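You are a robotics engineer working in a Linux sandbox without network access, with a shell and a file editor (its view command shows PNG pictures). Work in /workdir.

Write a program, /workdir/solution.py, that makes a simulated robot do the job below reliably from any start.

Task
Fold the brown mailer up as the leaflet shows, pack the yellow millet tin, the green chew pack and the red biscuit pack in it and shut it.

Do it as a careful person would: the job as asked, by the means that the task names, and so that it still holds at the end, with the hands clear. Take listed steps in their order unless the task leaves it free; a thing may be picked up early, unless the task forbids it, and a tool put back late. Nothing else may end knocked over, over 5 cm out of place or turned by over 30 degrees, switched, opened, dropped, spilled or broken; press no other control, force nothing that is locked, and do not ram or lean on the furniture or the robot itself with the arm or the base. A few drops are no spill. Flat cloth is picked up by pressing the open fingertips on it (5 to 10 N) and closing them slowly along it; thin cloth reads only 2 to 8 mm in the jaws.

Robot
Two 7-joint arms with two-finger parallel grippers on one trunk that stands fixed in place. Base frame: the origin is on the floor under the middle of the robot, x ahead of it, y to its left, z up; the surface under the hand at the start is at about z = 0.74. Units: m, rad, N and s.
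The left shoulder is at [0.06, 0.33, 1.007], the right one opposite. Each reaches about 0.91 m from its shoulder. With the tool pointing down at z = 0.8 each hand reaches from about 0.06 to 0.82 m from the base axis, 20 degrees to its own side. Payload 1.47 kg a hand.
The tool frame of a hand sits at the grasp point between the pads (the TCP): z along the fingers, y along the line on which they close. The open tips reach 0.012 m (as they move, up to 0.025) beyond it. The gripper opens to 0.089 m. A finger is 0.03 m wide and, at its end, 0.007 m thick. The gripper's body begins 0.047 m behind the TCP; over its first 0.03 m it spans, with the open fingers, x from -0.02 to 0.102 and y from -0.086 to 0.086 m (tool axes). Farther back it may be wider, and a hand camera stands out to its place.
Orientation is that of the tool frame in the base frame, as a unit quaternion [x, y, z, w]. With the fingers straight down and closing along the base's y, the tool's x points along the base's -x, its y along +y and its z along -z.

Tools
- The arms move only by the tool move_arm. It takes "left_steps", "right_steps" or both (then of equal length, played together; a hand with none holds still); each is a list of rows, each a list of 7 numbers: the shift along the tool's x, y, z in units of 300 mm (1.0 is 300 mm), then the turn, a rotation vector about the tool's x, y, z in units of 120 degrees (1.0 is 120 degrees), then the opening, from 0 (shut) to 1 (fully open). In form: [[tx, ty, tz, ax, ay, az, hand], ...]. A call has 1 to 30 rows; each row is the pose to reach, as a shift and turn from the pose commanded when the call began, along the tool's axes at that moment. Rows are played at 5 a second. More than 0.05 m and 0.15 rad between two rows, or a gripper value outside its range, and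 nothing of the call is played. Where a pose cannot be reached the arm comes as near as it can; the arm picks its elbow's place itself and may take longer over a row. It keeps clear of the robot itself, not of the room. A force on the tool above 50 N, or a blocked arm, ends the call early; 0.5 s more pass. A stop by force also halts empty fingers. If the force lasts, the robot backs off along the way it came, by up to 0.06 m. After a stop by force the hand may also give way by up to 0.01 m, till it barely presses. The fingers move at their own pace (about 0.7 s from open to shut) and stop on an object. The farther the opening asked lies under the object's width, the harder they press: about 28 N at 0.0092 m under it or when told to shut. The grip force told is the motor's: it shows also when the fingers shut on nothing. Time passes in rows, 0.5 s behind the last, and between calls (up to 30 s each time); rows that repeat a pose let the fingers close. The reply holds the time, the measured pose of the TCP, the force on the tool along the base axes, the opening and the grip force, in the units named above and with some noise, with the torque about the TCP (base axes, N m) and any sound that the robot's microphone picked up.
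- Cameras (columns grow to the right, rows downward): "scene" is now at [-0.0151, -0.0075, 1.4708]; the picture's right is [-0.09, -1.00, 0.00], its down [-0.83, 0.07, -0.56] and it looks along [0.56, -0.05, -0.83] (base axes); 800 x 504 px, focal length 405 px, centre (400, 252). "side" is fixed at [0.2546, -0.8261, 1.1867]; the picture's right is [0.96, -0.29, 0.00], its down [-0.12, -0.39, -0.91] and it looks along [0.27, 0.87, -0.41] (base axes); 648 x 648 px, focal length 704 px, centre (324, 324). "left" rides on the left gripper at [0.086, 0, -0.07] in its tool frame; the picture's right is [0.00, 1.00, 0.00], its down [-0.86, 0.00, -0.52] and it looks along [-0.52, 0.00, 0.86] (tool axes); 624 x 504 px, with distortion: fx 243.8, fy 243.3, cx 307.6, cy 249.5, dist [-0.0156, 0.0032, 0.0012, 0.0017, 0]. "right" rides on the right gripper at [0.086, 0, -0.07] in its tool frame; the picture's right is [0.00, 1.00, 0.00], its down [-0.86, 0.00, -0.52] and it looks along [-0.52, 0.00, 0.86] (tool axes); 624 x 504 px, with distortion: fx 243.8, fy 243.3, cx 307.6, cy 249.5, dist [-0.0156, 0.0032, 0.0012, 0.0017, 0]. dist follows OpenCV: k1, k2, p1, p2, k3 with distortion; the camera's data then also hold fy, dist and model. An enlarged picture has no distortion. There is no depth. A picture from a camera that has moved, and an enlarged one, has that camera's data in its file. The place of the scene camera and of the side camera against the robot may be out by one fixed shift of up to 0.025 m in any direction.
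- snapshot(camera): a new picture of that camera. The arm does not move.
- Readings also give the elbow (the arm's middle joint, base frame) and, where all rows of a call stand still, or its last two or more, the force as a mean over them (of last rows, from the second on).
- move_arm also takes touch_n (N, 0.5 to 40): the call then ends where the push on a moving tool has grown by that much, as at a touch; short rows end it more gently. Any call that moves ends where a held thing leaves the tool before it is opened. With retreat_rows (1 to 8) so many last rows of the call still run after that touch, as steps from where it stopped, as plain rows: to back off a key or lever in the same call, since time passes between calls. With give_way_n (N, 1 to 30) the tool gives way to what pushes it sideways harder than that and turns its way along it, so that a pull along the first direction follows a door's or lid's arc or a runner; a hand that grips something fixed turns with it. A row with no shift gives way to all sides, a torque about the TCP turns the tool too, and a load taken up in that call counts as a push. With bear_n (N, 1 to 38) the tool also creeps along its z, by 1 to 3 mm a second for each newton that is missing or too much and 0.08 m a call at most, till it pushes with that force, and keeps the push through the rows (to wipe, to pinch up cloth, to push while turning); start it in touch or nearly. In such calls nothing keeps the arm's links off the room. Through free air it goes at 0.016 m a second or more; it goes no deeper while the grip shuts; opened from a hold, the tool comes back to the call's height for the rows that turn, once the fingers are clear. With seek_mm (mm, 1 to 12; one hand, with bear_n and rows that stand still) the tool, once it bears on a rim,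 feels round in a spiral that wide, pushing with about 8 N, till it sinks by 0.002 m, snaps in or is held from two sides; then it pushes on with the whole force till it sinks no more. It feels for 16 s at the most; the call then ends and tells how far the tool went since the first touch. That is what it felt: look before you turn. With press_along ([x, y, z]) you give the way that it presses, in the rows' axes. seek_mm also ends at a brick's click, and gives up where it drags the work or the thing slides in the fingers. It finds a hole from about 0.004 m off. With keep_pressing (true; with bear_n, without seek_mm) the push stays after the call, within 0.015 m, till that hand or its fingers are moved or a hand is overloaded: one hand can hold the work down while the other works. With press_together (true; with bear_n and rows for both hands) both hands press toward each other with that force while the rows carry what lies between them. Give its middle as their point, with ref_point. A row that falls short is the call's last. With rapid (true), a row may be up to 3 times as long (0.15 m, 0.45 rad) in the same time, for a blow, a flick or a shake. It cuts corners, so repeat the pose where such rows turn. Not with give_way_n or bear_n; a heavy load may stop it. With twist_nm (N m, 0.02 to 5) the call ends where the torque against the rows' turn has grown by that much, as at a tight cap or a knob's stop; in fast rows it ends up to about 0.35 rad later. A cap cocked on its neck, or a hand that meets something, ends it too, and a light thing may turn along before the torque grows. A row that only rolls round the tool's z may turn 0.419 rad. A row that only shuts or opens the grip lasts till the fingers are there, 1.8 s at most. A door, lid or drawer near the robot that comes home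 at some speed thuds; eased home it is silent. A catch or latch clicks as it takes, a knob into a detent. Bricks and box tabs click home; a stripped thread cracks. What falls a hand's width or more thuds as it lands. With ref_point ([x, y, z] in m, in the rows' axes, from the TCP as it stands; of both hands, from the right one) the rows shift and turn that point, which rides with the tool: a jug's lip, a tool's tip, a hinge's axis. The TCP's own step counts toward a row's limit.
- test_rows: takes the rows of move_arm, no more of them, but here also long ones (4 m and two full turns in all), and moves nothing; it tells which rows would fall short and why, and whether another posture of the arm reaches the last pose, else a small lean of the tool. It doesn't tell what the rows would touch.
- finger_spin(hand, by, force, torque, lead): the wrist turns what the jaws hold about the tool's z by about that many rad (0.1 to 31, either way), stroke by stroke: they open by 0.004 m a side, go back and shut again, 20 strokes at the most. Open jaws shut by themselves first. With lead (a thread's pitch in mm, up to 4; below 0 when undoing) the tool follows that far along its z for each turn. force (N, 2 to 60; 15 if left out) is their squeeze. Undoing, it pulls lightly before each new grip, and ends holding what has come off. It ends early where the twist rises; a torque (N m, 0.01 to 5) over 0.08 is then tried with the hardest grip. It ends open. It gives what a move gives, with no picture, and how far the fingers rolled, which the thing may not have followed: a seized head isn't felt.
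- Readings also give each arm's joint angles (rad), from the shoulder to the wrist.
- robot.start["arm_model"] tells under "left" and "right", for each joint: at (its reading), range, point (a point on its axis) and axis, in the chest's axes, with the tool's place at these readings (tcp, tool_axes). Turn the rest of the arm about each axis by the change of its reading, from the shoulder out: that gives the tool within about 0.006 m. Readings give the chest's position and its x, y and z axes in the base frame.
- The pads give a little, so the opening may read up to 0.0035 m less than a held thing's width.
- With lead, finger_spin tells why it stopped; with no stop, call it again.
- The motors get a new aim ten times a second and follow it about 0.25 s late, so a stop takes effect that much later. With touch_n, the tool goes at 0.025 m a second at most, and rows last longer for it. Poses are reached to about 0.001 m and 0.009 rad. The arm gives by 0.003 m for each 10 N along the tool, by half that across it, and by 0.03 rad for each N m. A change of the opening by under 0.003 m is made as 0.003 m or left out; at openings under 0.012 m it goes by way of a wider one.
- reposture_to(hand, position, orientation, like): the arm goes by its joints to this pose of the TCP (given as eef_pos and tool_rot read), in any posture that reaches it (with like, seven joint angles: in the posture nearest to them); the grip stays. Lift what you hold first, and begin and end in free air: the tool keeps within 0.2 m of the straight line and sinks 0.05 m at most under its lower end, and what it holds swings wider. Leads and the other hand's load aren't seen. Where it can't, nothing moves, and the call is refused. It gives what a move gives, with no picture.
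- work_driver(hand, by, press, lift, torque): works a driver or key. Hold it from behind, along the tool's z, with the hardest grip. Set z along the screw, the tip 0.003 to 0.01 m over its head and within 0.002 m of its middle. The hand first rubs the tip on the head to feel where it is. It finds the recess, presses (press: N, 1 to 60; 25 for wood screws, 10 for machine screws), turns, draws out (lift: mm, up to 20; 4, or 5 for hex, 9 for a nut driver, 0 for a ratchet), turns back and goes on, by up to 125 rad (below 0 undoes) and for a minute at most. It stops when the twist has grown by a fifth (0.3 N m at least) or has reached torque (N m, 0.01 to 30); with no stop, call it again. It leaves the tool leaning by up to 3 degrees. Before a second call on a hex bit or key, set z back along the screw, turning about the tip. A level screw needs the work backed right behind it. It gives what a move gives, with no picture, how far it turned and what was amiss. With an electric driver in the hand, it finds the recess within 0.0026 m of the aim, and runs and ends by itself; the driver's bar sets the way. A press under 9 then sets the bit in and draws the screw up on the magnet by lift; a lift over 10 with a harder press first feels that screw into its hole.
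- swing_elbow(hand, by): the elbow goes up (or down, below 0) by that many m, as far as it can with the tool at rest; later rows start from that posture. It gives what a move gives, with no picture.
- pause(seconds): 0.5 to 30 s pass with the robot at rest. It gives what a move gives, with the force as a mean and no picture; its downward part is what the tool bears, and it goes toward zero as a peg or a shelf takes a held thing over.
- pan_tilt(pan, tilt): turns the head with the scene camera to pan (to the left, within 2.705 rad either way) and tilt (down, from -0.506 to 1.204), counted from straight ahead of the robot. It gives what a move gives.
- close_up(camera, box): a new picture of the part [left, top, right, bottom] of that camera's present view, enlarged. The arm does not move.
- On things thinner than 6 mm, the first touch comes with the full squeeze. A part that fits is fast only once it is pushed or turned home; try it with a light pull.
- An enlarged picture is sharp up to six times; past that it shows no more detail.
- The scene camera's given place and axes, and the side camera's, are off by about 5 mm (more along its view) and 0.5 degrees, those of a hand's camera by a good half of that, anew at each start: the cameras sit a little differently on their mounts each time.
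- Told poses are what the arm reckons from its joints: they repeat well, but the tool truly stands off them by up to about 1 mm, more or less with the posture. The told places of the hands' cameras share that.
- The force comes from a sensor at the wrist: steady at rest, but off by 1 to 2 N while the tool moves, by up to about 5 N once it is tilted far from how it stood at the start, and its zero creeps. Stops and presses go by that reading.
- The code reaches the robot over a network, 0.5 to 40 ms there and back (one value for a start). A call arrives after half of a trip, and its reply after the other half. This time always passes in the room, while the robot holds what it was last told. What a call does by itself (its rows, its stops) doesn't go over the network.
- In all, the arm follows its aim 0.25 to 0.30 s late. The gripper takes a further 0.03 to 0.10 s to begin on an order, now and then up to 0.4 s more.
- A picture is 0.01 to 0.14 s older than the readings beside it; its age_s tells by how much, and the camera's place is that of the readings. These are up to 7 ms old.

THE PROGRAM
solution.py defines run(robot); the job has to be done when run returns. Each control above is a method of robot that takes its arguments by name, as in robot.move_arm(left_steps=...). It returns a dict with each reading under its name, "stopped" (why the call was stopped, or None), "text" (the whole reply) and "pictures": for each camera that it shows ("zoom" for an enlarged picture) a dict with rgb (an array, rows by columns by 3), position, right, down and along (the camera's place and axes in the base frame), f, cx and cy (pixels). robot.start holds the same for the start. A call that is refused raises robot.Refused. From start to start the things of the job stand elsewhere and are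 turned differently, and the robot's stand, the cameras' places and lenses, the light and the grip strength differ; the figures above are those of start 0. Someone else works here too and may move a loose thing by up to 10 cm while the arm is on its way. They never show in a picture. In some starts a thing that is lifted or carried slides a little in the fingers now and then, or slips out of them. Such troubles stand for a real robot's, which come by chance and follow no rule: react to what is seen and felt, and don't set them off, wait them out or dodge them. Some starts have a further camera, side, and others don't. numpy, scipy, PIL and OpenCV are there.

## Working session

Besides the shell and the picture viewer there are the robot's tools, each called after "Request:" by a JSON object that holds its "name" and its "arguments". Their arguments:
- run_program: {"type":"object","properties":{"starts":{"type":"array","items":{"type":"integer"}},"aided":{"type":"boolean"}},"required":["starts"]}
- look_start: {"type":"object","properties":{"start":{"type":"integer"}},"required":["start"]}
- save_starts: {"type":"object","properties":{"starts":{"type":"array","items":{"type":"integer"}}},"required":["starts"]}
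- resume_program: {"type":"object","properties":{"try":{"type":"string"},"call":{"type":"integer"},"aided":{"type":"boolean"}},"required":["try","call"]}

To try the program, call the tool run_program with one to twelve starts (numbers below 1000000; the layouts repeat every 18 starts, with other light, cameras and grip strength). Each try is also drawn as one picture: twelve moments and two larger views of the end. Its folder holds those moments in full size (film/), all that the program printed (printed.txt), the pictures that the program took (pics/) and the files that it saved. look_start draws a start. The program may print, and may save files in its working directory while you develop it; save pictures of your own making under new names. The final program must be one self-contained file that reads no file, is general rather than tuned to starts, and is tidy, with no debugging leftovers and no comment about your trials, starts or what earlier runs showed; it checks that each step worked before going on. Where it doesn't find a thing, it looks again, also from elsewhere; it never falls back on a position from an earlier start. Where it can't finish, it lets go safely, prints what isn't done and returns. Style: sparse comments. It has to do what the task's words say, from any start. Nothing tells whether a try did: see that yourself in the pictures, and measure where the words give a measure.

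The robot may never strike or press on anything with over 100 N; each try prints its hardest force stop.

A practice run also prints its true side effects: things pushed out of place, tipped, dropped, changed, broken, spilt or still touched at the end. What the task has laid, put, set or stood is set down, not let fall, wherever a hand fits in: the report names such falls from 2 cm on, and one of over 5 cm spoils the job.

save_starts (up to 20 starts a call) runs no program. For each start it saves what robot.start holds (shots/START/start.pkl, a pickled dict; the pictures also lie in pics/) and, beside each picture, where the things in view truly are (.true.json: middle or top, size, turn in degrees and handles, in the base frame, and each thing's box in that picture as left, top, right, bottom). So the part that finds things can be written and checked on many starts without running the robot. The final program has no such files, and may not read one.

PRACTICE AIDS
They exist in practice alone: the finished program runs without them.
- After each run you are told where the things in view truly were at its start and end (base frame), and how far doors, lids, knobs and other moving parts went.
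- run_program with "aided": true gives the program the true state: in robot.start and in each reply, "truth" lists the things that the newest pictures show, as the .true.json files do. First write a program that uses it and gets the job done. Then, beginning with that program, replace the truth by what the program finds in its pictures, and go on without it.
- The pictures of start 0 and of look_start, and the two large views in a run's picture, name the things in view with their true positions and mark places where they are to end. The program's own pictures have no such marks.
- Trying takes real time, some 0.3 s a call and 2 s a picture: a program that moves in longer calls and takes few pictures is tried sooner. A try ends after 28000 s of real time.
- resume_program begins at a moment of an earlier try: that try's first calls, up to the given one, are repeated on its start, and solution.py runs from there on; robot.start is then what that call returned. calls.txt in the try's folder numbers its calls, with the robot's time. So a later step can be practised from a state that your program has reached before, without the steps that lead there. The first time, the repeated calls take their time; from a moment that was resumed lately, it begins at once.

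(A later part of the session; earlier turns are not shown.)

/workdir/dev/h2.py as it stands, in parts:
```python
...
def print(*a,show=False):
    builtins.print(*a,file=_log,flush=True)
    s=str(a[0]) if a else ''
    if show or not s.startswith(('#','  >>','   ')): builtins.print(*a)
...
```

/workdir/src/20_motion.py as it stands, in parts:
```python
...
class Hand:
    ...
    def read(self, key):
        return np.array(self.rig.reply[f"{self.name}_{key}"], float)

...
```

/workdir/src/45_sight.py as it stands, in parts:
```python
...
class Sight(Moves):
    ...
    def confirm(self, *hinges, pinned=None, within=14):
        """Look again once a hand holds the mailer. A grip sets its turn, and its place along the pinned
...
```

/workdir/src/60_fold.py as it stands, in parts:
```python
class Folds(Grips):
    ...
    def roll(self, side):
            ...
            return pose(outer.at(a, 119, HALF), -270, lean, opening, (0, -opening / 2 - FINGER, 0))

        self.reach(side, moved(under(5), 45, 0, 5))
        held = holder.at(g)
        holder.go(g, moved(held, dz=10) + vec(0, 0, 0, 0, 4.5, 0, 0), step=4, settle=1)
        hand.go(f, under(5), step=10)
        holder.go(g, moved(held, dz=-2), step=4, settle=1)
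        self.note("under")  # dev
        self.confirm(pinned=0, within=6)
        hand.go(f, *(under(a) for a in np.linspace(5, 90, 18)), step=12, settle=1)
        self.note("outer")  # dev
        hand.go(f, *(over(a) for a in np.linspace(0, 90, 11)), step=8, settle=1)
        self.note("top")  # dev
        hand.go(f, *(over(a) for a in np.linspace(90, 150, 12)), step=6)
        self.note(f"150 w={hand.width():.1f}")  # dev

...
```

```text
truly, parts that move: brown mailer left inner wall turns from 90 (shut) to 0 (open) degrees: 0 at the start, 0 to 109.7 on the way, 90.2 at the end; brown mailer left wall top turns from 90 (shut) to 0 (open) degrees: 0 at the start, -0.5 to 93.8 on the way, 89.2 at the end; brown mailer left outer wall turns from 90 (shut) to 0 (open) degrees: -0 at the start, -0.2 to 90.4 on the way, 89.6 at the end; brown mailer left back ear turns from 90 (shut) to 0 (open) degrees: 0 at the start, -12.4 to 158 on the way, 89.5 at the end; brown mailer left front ear turns from 90 (shut) to 0 (open) degrees: -0 at the start, -14.9 to 169.1 on the way, 89.5 at the end; brown mailer right front ear turns from 90 (shut) to 0 (open) degrees: -0 at the start, -14.9 to 167.1 on the way, 89.5 at the end; brown mailer right wall top turns from 90 (shut) to 0 (open) degrees: 0 at the start, 0 to 99.3 on the way, 90.3 at the end; brown mailer right inner wall turns from 90 (shut) to 0 (open) degrees: 0 at the start, 0 to 107.7 on the way, 89.1 at the end
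0@20 1@42 2@90 3@129 4@158 5@180 6@203 7@239 #248 look v27 0.90 at 504,1,-86 err[ 2.6 -1. ]/2.8  | 
#273 look v28 0.92 at 507,7,-92 err[-3.2  1.8]/-3.2  | 
8@273 #274 find v29 green chew pack [ 462.  -398.3  178.1] err[-22.    1.7]
#286 look v32 0.95 at 505,7,-92 err[-3.3 -0.4]/-3.6  | 
#295 look v34 0.92 at 507,7,-92 err[-3.2  1.6]/-3.2  | 
9@296 #311 look v39 0.96 at 505,6,-92 err[-2.9 -0.9]/-3.6  | 
#320 look v41 0.93 at 507,9,-92 err[-3.2  1.6]/-3.2  | 
10@321 #344 look v48 0.95 at 505,9,-91 err[-3.1 -0.6]/-2.3  | 
#353 look v50 0.93 at 507,9,-92 err[-3.1  1.9]/-3.1  | 
11@354 #368 look v54 0.93 at 508,9,-92 err[-2.8  2. ]/-3.1  | 
12@368 #374 look v55 0.94 at 507,6,-94 err[-2.6 -1.1]/-1.7  | 
13@386 #390 look v57 0.95 at 509,5,-95 err[-3.5 -0.3]/-2.1  | 
14@411 The mailer is folded, packed and shut.
END 430  [array([57.2, -5.3, 11. ]), array([-52. ,  -0.2,  11. ]), array([-1. , -0.4, 11. ])]

start 209: the program ran to its end; ended at 825 s after 440 calls; force stops 0; side effects: none; picture: runs/058_start209/film.png
truly, at the start (base frame, m): brown mailer middle [0.44, 0.008, 0.741], turned -55.0 degrees; yellow millet tin middle [0.463, 0.267, 0.748], turned 148.0 degrees; brown mailer inside top [0.443, 0.01, 0.743], turned -55.0 degrees; green chew pack middle [0.627, -0.217, 0.748], turned 3.0 degrees; red biscuit pack middle [0.607, -0.368, 0.748], turned -84.0 degrees; brown mailer right front ear middle [0.435, -0.141, 0.741], turned to -0.0 degrees (shut 90.0, open 0.0); brown mailer back wall middle [0.514, 0.058, 0.741], turned to -0.0 degrees (shut 90.0, open 0.0); brown mailer left back ear middle [0.444, 0.156, 0.741], turned to 0.0 degrees (shut 90.0, open 0.0); brown mailer lid middle [0.586, 0.108, 0.741], turned to -0.0 degrees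 (shut 90.0, open 0.0); brown mailer left lid wing middle [0.523, 0.2, 0.741], turned to 0.0 degrees (shut 90.0, open 0.0); brown mailer right wall top middle [0.535, -0.131, 0.741], turned to 0.0 degrees (shut 90.0, open 0.0); brown mailer right outer wall middle [0.514, -0.101, 0.741], turned to -0.0 degrees (shut 90.0, open 0.0); brown mailer left outer wall middle [0.365, 0.116, 0.741], turned to -0.0 degrees (shut 90.0, open 0.0); brown mailer right inner wall middle [0.555, -0.16, 0.741], turned to 0.0 degrees (shut 90.0, open 0.0); brown mailer left wall top middle [0.345, 0.146, 0.741], turned to 0.0 degrees (shut 90.0, open 0.0); brown mailer front wall middle [0.366, -0.043, 0.741], turned to 0.0 degrees (shut 90.0, open 0.0)
truly, at the end (base frame, m): brown mailer middle [0.498, 0.0, 0.741], turned -90.0 degrees; yellow millet tin middle [0.502, -0.001, 0.751], turned -35.0 degrees; brown mailer inside top [0.502, 0.0, 0.743], turned -90.0 degrees; green chew pack middle [0.495, -0.059, 0.751], turned 176.0 degrees; red biscuit pack middle [0.5, 0.058, 0.751], turned -2.0 degrees; brown mailer right wall top middle [0.497, -0.095, 0.807], turned to 90.5 degrees (shut 90.0, open 0.0); brown mailer left wall top middle [0.499, 0.095, 0.808], turned to 88.9 degrees (shut 90.0, open 0.0); brown mailer right front ear middle [0.465, -0.095, 0.773], turned to 89.5 degrees (shut 90.0, open 0.0); brown mailer right outer wall middle [0.497, -0.099, 0.775], turned to 89.6 degrees (shut 90.0, open 0.0); brown mailer left front ear middle [0.467, 0.095, 0.773], turned to 89.5 degrees (shut 90.0, open 0.0); brown mailer left outer wall middle [0.499, 0.098, 0.775], turned to 89.6 degrees (shut 90.0, open 0.0); brown mailer right lid wing middle [0.498, -0.087, 0.781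], turned to 90.4 degrees (shut 90.0, open 0.0); brown mailer left lid wing middle [0.5, 0.087, 0.781], turned to 89.9 degrees (shut 90.0, open 0.0); brown mailer right inner wall middle [0.497, -0.092, 0.775], turned to 88.9 degrees (shut 90.0, open 0.0); brown mailer left inner wall middle [0.499, 0.091, 0.775], turned to 90.4 degrees (shut 90.0, open 0.0); brown mailer right back ear middle [0.528, -0.095, 0.773], turned to 89.5 degrees (shut 90.0, open 0.0)
truly, parts that move: brown mailer right front ear turns from 90 (shut) to 0 (open) degrees: -0 at the start, -15.8 to 169.1 on the way, 89.5 at the end; brown mailer back wall turns from 90 (shut) to 0 (open) degrees: -0 at the start, -0 to 144.2 on the way, 91.2 at the end; brown mailer left back ear turns from 90 (shut) to 0 (open) degrees: 0 at the start, -15 to 162.6 on the way, 89.5 at the end; brown mailer lid turns from 90 (shut) to 0 (open) degrees: -0 at the start, -4.6 to 91.3 on the way, 91.2 at the end; brown mailer left lid wing turns from 90 (shut) to 0 (open) degrees: 0 at the start, 0 to 172 on the way, 89.9 at the end; brown mailer right wall top turns from 90 (shut) to 0 (open) degrees: 0 at the start, 0 to 99.4 on the way, 90.5 at the end; brown mailer right outer wall turns from 90 (shut) to 0 (open) degrees: -0 at the start, -0 to 90.4 on the way, 89.6 at the end; brown mailer left outer wall turns from 90 (shut) to 0 (open) degrees: -0 at the start, -0.1 to 90.4 on the way, 89.6 at the end
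0@20 1@69 2@124 3@163 4@192 5@214 6@237 7@273 #282 look v35 0.89 at 495,-1,-86 err[2.2 1.6]/1.9  | 
#306 look v36 0.95 at 495,4,-90 err[-3.   1.8]/-2.2  | 
8@306 #317 look v39 0.96 at 495,4,-91 err[-3.   1.3]/-2.7  | 
#326 look v41 0.95 at 496,4,-90 err[-2.7  2.1]/-2.3  | 
9@327 #342 look v46 0.97 at 494,4,-91 err[-2.9  0.8]/-2.8  | 
#351 look v48 0.95 at 496,6,-90 err[-2.7  2.1]/-2.3  | 
10@352 #363 look v52 0.94 at 495,6,-90 err[-3.3  1.1]/-1.7  | 
#372 look v54 0.95 at 496,6,-90 err[-2.7  2.1]/-2.2  | 
11@373 #378 look v57 0.95 at 496,6,-90 err[-2.7  2.1]/-2.2  | 
12@378 #384 look v58 0.94 at 497,4,-91 err[-1.9  0.8]/-1.6  | 
13@396 #400 look v60 0.95 at 493,3,-93 err[-2.3 -1.1]/-2.0  | 
14@421 The mailer is folded, packed and shut.
END 440  [array([59. , -2.5, 11. ]), array([-58. ,   1.5,  11. ]), array([ 1.,  4., 11.])]

start 210: the program ran to its end; ended at 841 s after 450 calls; force stops 0; side effects: none; picture: runs/058_start210/film.png
truly, at the start (base frame, m): brown mailer middle [0.462, 0.097, 0.741], turned -92.0 degrees; yellow millet tin middle [0.645, 0.334, 0.748], turned 94.0 degrees; brown mailer inside top [0.466, 0.097, 0.743], turned -92.0 degrees; green chew pack middle [0.524, -0.31, 0.748], turned -95.0 degrees; red biscuit pack middle [0.674, -0.143, 0.748], turned -121.0 degrees; brown mailer right inner wall middle [0.454, -0.106, 0.741], turned to 0.0 degrees (shut 90.0, open 0.0); brown mailer right wall top middle [0.455, -0.07, 0.741], turned to 0.0 degrees (shut 90.0, open 0.0); brown mailer right outer wall middle [0.457, -0.034, 0.741], turned to -0.0 degrees (shut 90.0, open 0.0); brown mailer right front ear middle [0.369, -0.019, 0.741], turned to -0.0 degrees (shut 90.0, open 0.0); brown mailer right back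 ear middle [0.545, -0.026, 0.741], turned to 0.0 degrees (shut 90.0, open 0.0); brown mailer left outer wall middle [0.467, 0.229, 0.741], turned to -0.0 degrees (shut 90.0, open 0.0); brown mailer left front ear middle [0.379, 0.221, 0.741], turned to -0.0 degrees (shut 90.0, open 0.0); brown mailer front wall middle [0.373, 0.101, 0.741], turned to 0.0 degrees (shut 90.0, open 0.0); brown mailer left wall top middle [0.469, 0.265, 0.741], turned to 0.0 degrees (shut 90.0, open 0.0); brown mailer left back ear middle [0.555, 0.214, 0.741], turned to 0.0 degrees (shut 90.0, open 0.0); brown mailer left inner wall middle [0.47, 0.301, 0.741], turned to 0.0 degrees (shut 90.0, open 0.0)
truly, at the end (base frame, m): brown mailer middle [0.518, -0.002, 0.741], turned -95.0 degrees; yellow millet tin middle [0.519, -0.002, 0.751], turned -106.0 degrees; brown mailer inside top [0.522, -0.002, 0.743], turned -95.0 degrees; green chew pack middle [0.526, -0.06, 0.751], turned -7.0 degrees; red biscuit pack middle [0.526, 0.057, 0.751], turned -7.0 degrees; brown mailer right wall top middle [0.51, -0.097, 0.808], turned to 89.7 degrees (shut 90.0, open 0.0); brown mailer left wall top middle [0.526, 0.093, 0.808], turned to 88.4 degrees (shut 90.0, open 0.0); brown mailer right front ear middle [0.479, -0.094, 0.773], turned to 89.5 degrees (shut 90.0, open 0.0); brown mailer right outer wall middle [0.51, -0.1, 0.775], turned to 89.6 degrees (shut 90.0, open 0.0); brown mailer right lid wing middle [0.511, -0.088, 0.782], turned to 90.3 degrees (shut 90.0, open 0.0); brown mailer left front ear middle [0.495, 0.096, 0.773], turned to 89.5 degrees (shut 90.0, open 0.0); brown mailer right inner wall middle [0.511, -0.093, 0.775], turned to 89.7 degrees (shut 90.0, open 0.0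); brown mailer left outer wall middle [0.527, 0.096, 0.775], turned to 89.6 degrees (shut 90.0, open 0.0); brown mailer left lid wing middle [0.526, 0.085, 0.782], turned to 89.4 degrees (shut 90.0, open 0.0); brown mailer left inner wall middle [0.526, 0.089, 0.775], turned to 90.9 degrees (shut 90.0, open 0.0); brown mailer right back ear middle [0.541, -0.099, 0.773], turned to 89.5 degrees (shut 90.0, open 0.0)
truly, parts that move: brown mailer right inner wall turns from 90 (shut) to 0 (open) degrees: 0 at the start, -0.1 to 109.4 on the way, 89.7 at the end; brown mailer right wall top turns from 90 (shut) to 0 (open) degrees: 0 at the start, 0 to 99.2 on the way, 89.7 at the end; brown mailer right outer wall turns from 90 (shut) to 0 (open) degrees: -0 at the start, -0 to 90.4 on the way, 89.6 at the end; brown mailer right front ear turns from 90 (shut) to 0 (open) degrees: -0 at the start, -8.2 to 169.5 on the way, 89.5 at the end; brown mailer right back ear turns from 90 (shut) to 0 (open) degrees: 0 at the start, -19.6 to 162.6 on the way, 89.5 at the end; brown mailer left outer wall turns from 90 (shut) to 0 (open) degrees: -0 at the start, -0 to 90.4 on the way, 89.6 at the end; brown mailer left front ear turns from 90 (shut) to 0 (open) degrees: -0 at the start, -8.2 to 166.6 on the way, 89.5 at the end; brown mailer front wall turns from 90 (shut) to 0 (open) degrees: 0 at the start, 0 to 141.3 on the way, 89.2 at the end
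0@20 1@80 2@128 3@166 4@195 5@217 6@240 7@276 #285 look v41 0.91 at 504,-4,-87 err[0.7 0.7]/2.9  | 
#310 look v42 0.94 at 506,1,-93 err[-3.7  2.5]/-3.0  | 
8@310 #325 look v46 0.96 at 505,1,-94 err[-3.9  1.3]/-3.7  | 
#334 look v48 0.92 at 514,2,-95 err[-3.7  2.7]/-3.4  | 
9@335 #336 find v50 red biscuit pack [ 637.9 -337.1   52.3] err[-28.1   2.9]
#350 look v53 0.95 at 511,1,-95 err[-3.1  0.8]/-3.2  | 
#359 look v55 0.93 at 514,5,-95 err[-3.3  3.2]/-3.2  | 
10@360 #361 find v57 yellow millet tin [672.5 437.8   0. ] err[24.5 -2.2]
#373 look v60 0.93 at 512,5,-94 err[-3.5  1. ]/-2.8  | 
#382 look v62 0.93 at 514,5,-95 err[-3.7  3. ]/-3.3  | 
11@383 #388 look v65 0.93 at 513,5,-95 err[-3.4  2.7]/-3.2  | 
12@388 #394 look v66 0.92 at 514,2,-97 err[-3.   0.2]/-2.3  | 
#406 look v67 0.94 at 515,3,-96 err[-3.9  1.2]/-1.2  | Rwing=93
13@406 #410 look v68 0.95 at 513,2,-97 err[-3.8 -0.3]/-1.5  | 
14@431 #450 look v71 0.98 at 519,2,-94 err[-3.7  0.8]/0.9  | lid=93 flap=87
The mailer is folded, packed and shut.
END 450  [array([57.1, 12.6, 11. ]), array([-59.4,   2.5,  11. ]), array([-0.1,  0.7, 11. ])]

start 211: the program ran to its end; ended at 812 s after 432 calls; force stops 0; side effects: none; picture: runs/058_start211/film.png
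truly, at the start (base frame, m): brown mailer middle [0.467, -0.12, 0.741], turned -88.0 degrees; yellow millet tin middle [0.666, 0.159, 0.748], turned 112.0 degrees; brown mailer inside top [0.471, -0.12, 0.743], turned -88.0 degrees; green chew pack middle [0.511, -0.449, 0.748], turned 156.0 degrees; red biscuit pack middle [0.633, -0.32, 0.748], turned -28.0 degrees; brown mailer left inner wall middle [0.461, 0.084, 0.741], turned to 0.0 degrees (shut 90.0, open 0.0); brown mailer left wall top middle [0.462, 0.048, 0.741], turned to 0.0 degrees (shut 90.0, open 0.0); brown mailer left outer wall middle [0.463, 0.012, 0.741], turned to -0.0 degrees (shut 90.0, open 0.0); brown mailer left back ear middle [0.552, 0.003, 0.741], turned to 0.0 degrees (shut 90.0, open 0.0); brown mailer right inner wall middle [0.474, -0.323, 0.741], turned to 0.0 degrees (shut 90.0, open 0.0); brown mailer left front ear middle [0.376, -0.002, 0.741], turned to -0.0 degrees (shut 90.0, open 0.0); brown mailer right wall top middle [0.472, -0.288, 0.741], turned to 0.0 degrees (shut 90.0, open 0.0); brown mailer left lid wing middle [0.641, -0.003, 0.741], turned to 0.0 degrees (shut 90.0, open 0.0); brown mailer right outer wall middle [0.471, -0.251, 0.741], turned to -0.0 degrees (shut 90.0, open 0.0); brown mailer back wall middle [0.557, -0.117, 0.741], turned to -0.0 degrees (shut 90.0, open 0.0); brown mailer right front ear middle [0.383, -0.242, 0.741], turned to -0.0 degrees (shut 90.0, open 0.0)
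truly, at the end (base frame, m): brown mailer middle [0.508, -0.001, 0.741], turned -91.0 degrees; yellow millet tin middle [0.504, -0.002, 0.751], turned -70.0 degrees; brown mailer inside top [0.512, -0.001, 0.743], turned -91.0 degrees; green chew pack middle [0.504, -0.059, 0.751], turned -4.0 degrees; red biscuit pack middle [0.508, 0.059, 0.751], turned 177.0 degrees; brown mailer right wall top middle [0.507, -0.096, 0.808], turned to 90.1 degrees (shut 90.0, open 0.0); brown mailer left wall top middle [0.509, 0.094, 0.808], turned to 89.1 degrees (shut 90.0, open 0.0); brown mailer right front ear middle [0.475, -0.096, 0.773], turned to 89.5 degrees (shut 90.0, open 0.0); brown mailer right outer wall middle [0.506, -0.1, 0.775], turned to 89.6 degrees (shut 90.0, open 0.0); brown mailer left front ear middle [0.478, 0.094, 0.773], turned to 89.5 degrees (shut 90.0, open 0.0); brown mailer right lid wing middle [0.507, -0.088, 0.782], turned to 90.2 degrees (shut 90.0, open 0.0); brown mailer left outer wall middle [0.509, 0.097, 0.775], turned to 89.6 degrees (shut 90.0, open 0.0); brown mailer right inner wall middle [0.507, -0.093, 0.775], turned to 89.3 degrees (shut 90.0, open 0.0); brown mailer left lid wing middle [0.51, 0.086, 0.782], turned to 89.8 degrees (shut 90.0, open 0.0); brown mailer left inner wall middle [0.509, 0.09, 0.775], turned to 90.3 degrees (shut 90.0, open 0.0); brown mailer right back ear middle [0.537, -0.097, 0.773], turned to 89.5 degrees (shut 90.0, open 0.0)
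truly, parts that move: brown mailer left inner wall turns from 90 (shut) to 0 (open) degrees: 0 at the start, 0 to 109.6 on the way, 90.3 at the end; brown mailer left wall top turns from 90 (shut) to 0 (open) degrees: 0 at the start, -0.5 to 94.4 on the way, 89.1 at the end; brown mailer left outer wall turns from 90 (shut) to 0 (open) degrees: -0 at the start, -0.8 to 90.4 on the way, 89.6 at the end; brown mailer left back ear turns from 90 (shut) to 0 (open) degrees: 0 at the start, -14.1 to 160.5 on the way, 89.5 at the end; brown mailer right inner wall turns from 90 (shut) to 0 (open) degrees: 0 at the start, -0.1 to 108.4 on the way, 89.3 at the end; brown mailer left front ear turns from 90 (shut) to 0 (open) degrees: -0 at the start, -9.4 to 167.4 on the way, 89.5 at the end; brown mailer right wall top turns from 90 (shut) to 0 (open) degrees: 0 at the start, 0 to 98.4 on the way, 90.1 at the end; brown mailer left lid wing turns from 90 (shut) to 0 (open) degrees: 0 at the start, 0 to 171.8 on the way, 89.8 at the end
0@20 1@63 2@111 3@150 4@179 5@201 6@224 7@262 #271 look v34 0.88 at 503,-2,-86 err[1.8 0.6]/2.1  | 
#296 look v35 0.96 at 504,3,-91 err[-3.3  0.8]/-2.4  | 
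8@296 #309 look v39 0.96 at 503,3,-91 err[-3.   0.4]/-3.3  | 
#318 look v41 0.96 at 503,3,-91 err[-3.1  0.5]/-2.3  | 
9@319 #334 look v46 0.98 at 502,3,-91 err[-3.1 -0.2]/-2.6  | 
#343 look v48 0.95 at 504,5,-91 err[-3.2  1.1]/-2.4  | 
10@344 #355 look v52 0.94 at 503,5,-90 err[-3.2  0.4]/-2.0  | 
#364 look v54 0.95 at 504,5,-91 err[-3.6  0.8]/-2.5  | 
11@365 #370 look v57 0.96 at 504,5,-91 err[-3.6  0.8]/-2.5  | 
12@370 #376 look v58 0.94 at 505,2,-92 err[-2.6 -0.2]/-1.7  | 
13@388 #392 look v60 0.96 at 501,2,-93 err[-3.2 -1.5]/-1.7  | 
14@413 The mailer is folded, packed and shut.
END 432  [array([57.7, -2.8, 11. ]), array([-60.3,  -0.6,  11. ]), array([ 0.7, -3.7, 11. ])]
```

```bash
cd /workdir; python3 - <<'E'
def sub(f,a,b):
    s=open('src/'+f).read(); assert s.count(a)==1,(f,a,s.count(a)); open('src/'+f,'w').write(s.replace(a,b))
sub('60_fold.py','''        self.confirm(pinned=0, within=6)
''','''        self.confirm(("outer", side), within=7)
        self.frame = f
''')
E
python3 - <<'E'
import re,glob
for f in sorted(glob.glob('/workdir/runs/05[68]_*/log.txt')):
    L=open(f).read().split('\n'); out=[]; last={}
    for l in L:
        m=re.match(r'#(\d+) find v\d+ (\w+) \w+ \w+ \[([^\]]*)\] err\[([^\]]*)\]',l)
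        if m:
            p=[float(x) for x in m.group(3).split()]; e=[float(x) for x in m.group(4).split()]; t=(p[0]-e[0],p[1]-e[1]); n=m.group(2)
            if n in last and last[n] is not None and abs(t[0]-last[n][0])+abs(t[1]-last[n][1])>12: out.append(f'MOVED {n}@{m.group(1)} {t[0]-last[n][0]:.0f},{t[1]-last[n][1]:.0f}')
            last[n]=t
        m=re.match(r'#(\d+) took (\w+).* w=([\d.]+) grip=([\d.]+)',l)
        if m:
            if float(m.group(4))>4.5: last[m.group(2)]=None
            if float(m.group(4))<7: out.append(f'grip {m.group(2)} {m.group(4)}')
        if ' put ' in l: last={k:(None if v is None else v) for k,v in last.items()}
        if re.match(r'(packing|making|raising|folding|rolling|creasing|shutting|moving)[^:]*:',l): out.append(l[:70])
        if ' nudge ' in l: out.append(l[:40])
    b=[int(l.split()[1]) for l in L if l.startswith('#BEGIN')]
    print(f[14:26],[k for k in set(b) if b.count(k)>1],out)
E
```

```text
056_start181 [] ['MOVED green@310 11,-2']
056_start184 [] ['grip yellow 5.7']
056_start185 [13] ['packing the red biscuit pack: stopped in row 6 (right hand): the held ', 'MOVED red@328 11,11']
056_start187 [] []
056_start188 [9] ['packing the red biscuit pack: stopped in row 11 (right hand): the held']
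056_start190 [] ['MOVED yellow@360 12,-1']
056_start192 [] ['grip green 0.0', 'MOVED green@311 69,43']
056_start193 [] ['creasing the long walls: it found no way there; nothing moved', 'MOVED yellow@353 12,1']
056_start194 [] ['MOVED red@346 12,-1']
056_start197 [] ['grip green 0.1', 'MOVED green@296 -60,-5']
058_start200 [] []
058_start201 [9] ['MOVED green@326 11,-1', 'packing the red biscuit pack: stopped in row 11 (right hand): the held', 'packing the red biscuit pack: stopped in row 10 (right hand): the held', 'MOVED red@391 11,1']
058_start202 [] ['MOVED red@337 13,-65', 'grip red 6.5']
058_start203 [10] ['grip red 6.7', 'grip red 6.7', 'MOVED red@329 10,4', 'packing the yellow millet tin: stopped in row 25 (left hand): the held', '#378 nudge -69 0 by 17 0 z=21.2 d[ 3.4 -']
058_start204 [] []
058_start205 [] ['MOVED green@354 11,-4']
058_start206 [] ['MOVED red@27 -43,-64', 'MOVED red@340 11,2']
058_start207 [] ['grip green 0.2', 'MOVED green@315 24,75', 'MOVED red@358 12,2']
058_start208 [] ['#361 nudge -63 2 by 9 0 z=20.9 d[ 2.9 -1']
058_start209 [] ['MOVED red@352 11,1']
058_start210 [] ['MOVED red@63 -61,-23', 'MOVED red@65 -19,-8', 'MOVED green@335 30,-1']
058_start211 [] []
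```

```bash
cd /workdir; awk '/#BEGIN 8/{p=1} /#BEGIN 9/{p=0} p' runs/058_start210/log.txt | cut -c1-190 | grep -v BEGIN; grep -h -E 'tamped|inside' runs/058_*/log.txt | cut -c1-150 | head -30
```

```text
#311 find v43 green chew pack [ 507.1 -377.7   81.1] err[-18.9   2.3]
#315 find v44 green chew pack [ 526.2 -380.3   84.7] err[ 0.2 -0.3]
#317 find v45 green chew pack [ 526.3 -380.4   84.7] err[ 0.3 -0.4]
#320 took green chew pack w=33.6 grip=12.3 d[ 3.8 -2.3]/3.0 
#325 look v46 0.96 at 505,1,-94 err[-3.9  1.3]/-3.7  | 
#326 find v47 green chew pack [474.5 -56.2 176.8] err[-16.5   1.8]
  >>#329 stopped in row 4 (right hand): the force on the tool changed by as much as was asked; the commanded pose now lies on the row's line, as far along as the tool got
#329 put dz=2.7 w=33.6 d[2.7 2.9]/2.6 tilt1 back=88 lid=-3 Fr[-0.2 -0.   0.9] !r:body-lid0
#334 look v48 0.92 at 514,2,-95 err[-3.7  2.7]/-3.4  | 
#335 find v49 green chew pack [529.8 -56.7 173.6] err[8.8 2.3]
#335 CHECK d[ 3.9 -2.4]/3.4 Rinner=90 Rtop=90 Router=90 RfE=90 RbE=90 Louter=90 LfE=90 front=89 Ltop=89 LbE=90 Linner=91 back=89 lid=-2
#293 tamped d[0.6 1.2]/-0.0 front=89 back=89 Fl[-1.6 -1.7 22.7]
#368 inside v56 gre[ 57.1   0.6 266.9]e[0.1 0.8] red[-57.9   6.7 267.2]e[-0.8  0.4] yel[ 0.3  2.6 90.4]e[-0.6 -0. ]
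#299 tamped d[ 0.3 -0.2]/0.3 back=89 Fl[ 0.3  0.7 23.3]
#416 inside v72 gre[ 58.   -2.8 267.2]e[0.4 2.1] red[-57.9   1.6 265.1]e[-0.6  0.2] yel[ 0.3  1.6 89.4]e[-0.4 -0.2]
#300 tamped d[ 1.4 -1.1]/-0.1 Ltop=94 Linner=87 front=89 back=89 Fl[-1.3 -0.2 25.3]
#380 inside v56 gre[ 56.   -0.3 267.5]e[0.1 0.1] red[-58.    4.2  89.3]e[ 0.  -0.8] yel[ 0.8 -4.3 88.2]e[-0.1 -1. ]
#279 tamped d[1.1 0.7]/0.1 front=89 Ltop=91 back=89 Fl[-1.1 -2.  24. ]
#374 inside v55 gre[60.  -4.1 89.1]e[-0.8  0.8] red[-69.1   0.1 264.6]e[-5.   0.2] yel[  2.3 -16.1  88.5]e[ 1.7 -0.5]
#382 inside v56 gre[60.7 -3.9 89.2]e[0.1 1.2] red[-50.4  -2.2 267.5]e[-0.  -0.8] yel[  1.3 -14.7  88.9]e[1.  0.9]
#274 tamped d[0.8 0.5]/-0.1 front=89 back=89 Fl[-1.2 -2.  24.3]
#351 inside v52 gre[ 57.   -3.5 267.2]e[1.6 0.8] red[-58.3   1.9 267.8]e[-0.8 -0.9] yel[ 1.2 -4.3 90.1]e[-0.2 -0.6]
#326 tamped d[-0.4 -0.6]/0.2 Ltop=91 Linner=90 front=89 back=89 Fl[-0.8 -1.4 23.8]
#402 inside v56 gre[ 62.4  -2.1 267.6]e[1.6 1.7] red[-58.1   2.8 268.3]e[-1.1  1.4] yel[ 0.8  2.9 88.3]e[-0.2  1.6]
#285 tamped d[1.8 0.5]/-0.3 Ltop=91 front=89 back=89 Fl[-1.1 -1.5 24.3]
#365 inside v57 gre[ 57.8  -2.5 267.3]e[1.6 0.1] red[-58.7   2.4 267.6]e[0.1 0.2] yel[ 1.3  2.9 90.2]e[ 1.2 -0.4]
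#302 tamped d[ 0.6 -0.8]/-0.0 back=89 front=89 Ltop=91 Linner=89 Fl[-0.4 -1.6 24.3]
#381 inside v54 gre[ 59.   -4.5 267.7]e[2.1 0.1] red[-58.7   1.  267.8]e[-0.6 -0.3] yel[ 1.8  3.5 89.1]e[-0.2 -0.8]
#269 tamped d[-0.3  1.3]/-0.0 Linner=90 Ltop=91 back=89 Fr[0.  1.1 0.1] Fl[-1.  -0.5 23.4]
#358 inside v52 gre[ 57.   -5.2 266.3]e[0.8 1.8] red[-62.5   2.1 266.7]e[-3.9  2.3] yel[-1.  -0.5 88.5]e[-1.4  1.1]
#365 inside v53 gre[ 59.   -4.5 267. ]e[3.5 2.6] red[-52.    0.3 267.9]e[-0.6  0.6] yel[ 0.8 -0.9 89.3]e[0.2 0.8]
#302 tamped d[ 0.4 -1.7]/0.1 back=89 Ltop=90 front=89 Linner=90 Fl[-1.2 -1.1 22.7]
#375 inside v56 gre[ 56.8  -0.4 267.8]e[0.6 2.3] red[-58.5   2.3  89.1]e[-0.7  0.8] yel[ 0.9  4.2 88.6]e[-0.4  0.9]
#306 tamped d[ 1.6 -0.8]/-0.2 front=89 Linner=91 back=89 Fl[ 0.3 -0.6 24.4]
#385 inside v64 gre[ 59.5  12.  268. ]e[2.1 0.2] red[-57.8   2.6 267.9]e[-0.4 -0.3] yel[ 3.  -0.2 91.2]e[1.3 0.3]
#292 tamped d[ 0.1 -0.7]/0.2 Linner=90 Ltop=91 back=89 front=89 Fr[-0.2 -1.8  2.5] Fl[-1.4 -1.9 24.5]
#367 inside v56 gre[ 58.2  -3.6 268.4]e[2.1 1.6] red[-58.    0.  266.5]e[-0.2  0.1] yel[ 1.9 -4.6 89.1]e[0.8 0.1]
```

```bash
cd /workdir; python3 - <<'E'
import cv2,numpy as np
a=[cv2.imread(f'runs/058_start210/v047.jpg'),cv2.imread('runs/058_start203/v055.jpg')]
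a=[x[60:420,130:490] for x in a]
cv2.imwrite('/tmp/a.png',cv2.resize(np.hstack(a),None,fx=1.5,fy=1.5))
E
```

```text
(no output)
```

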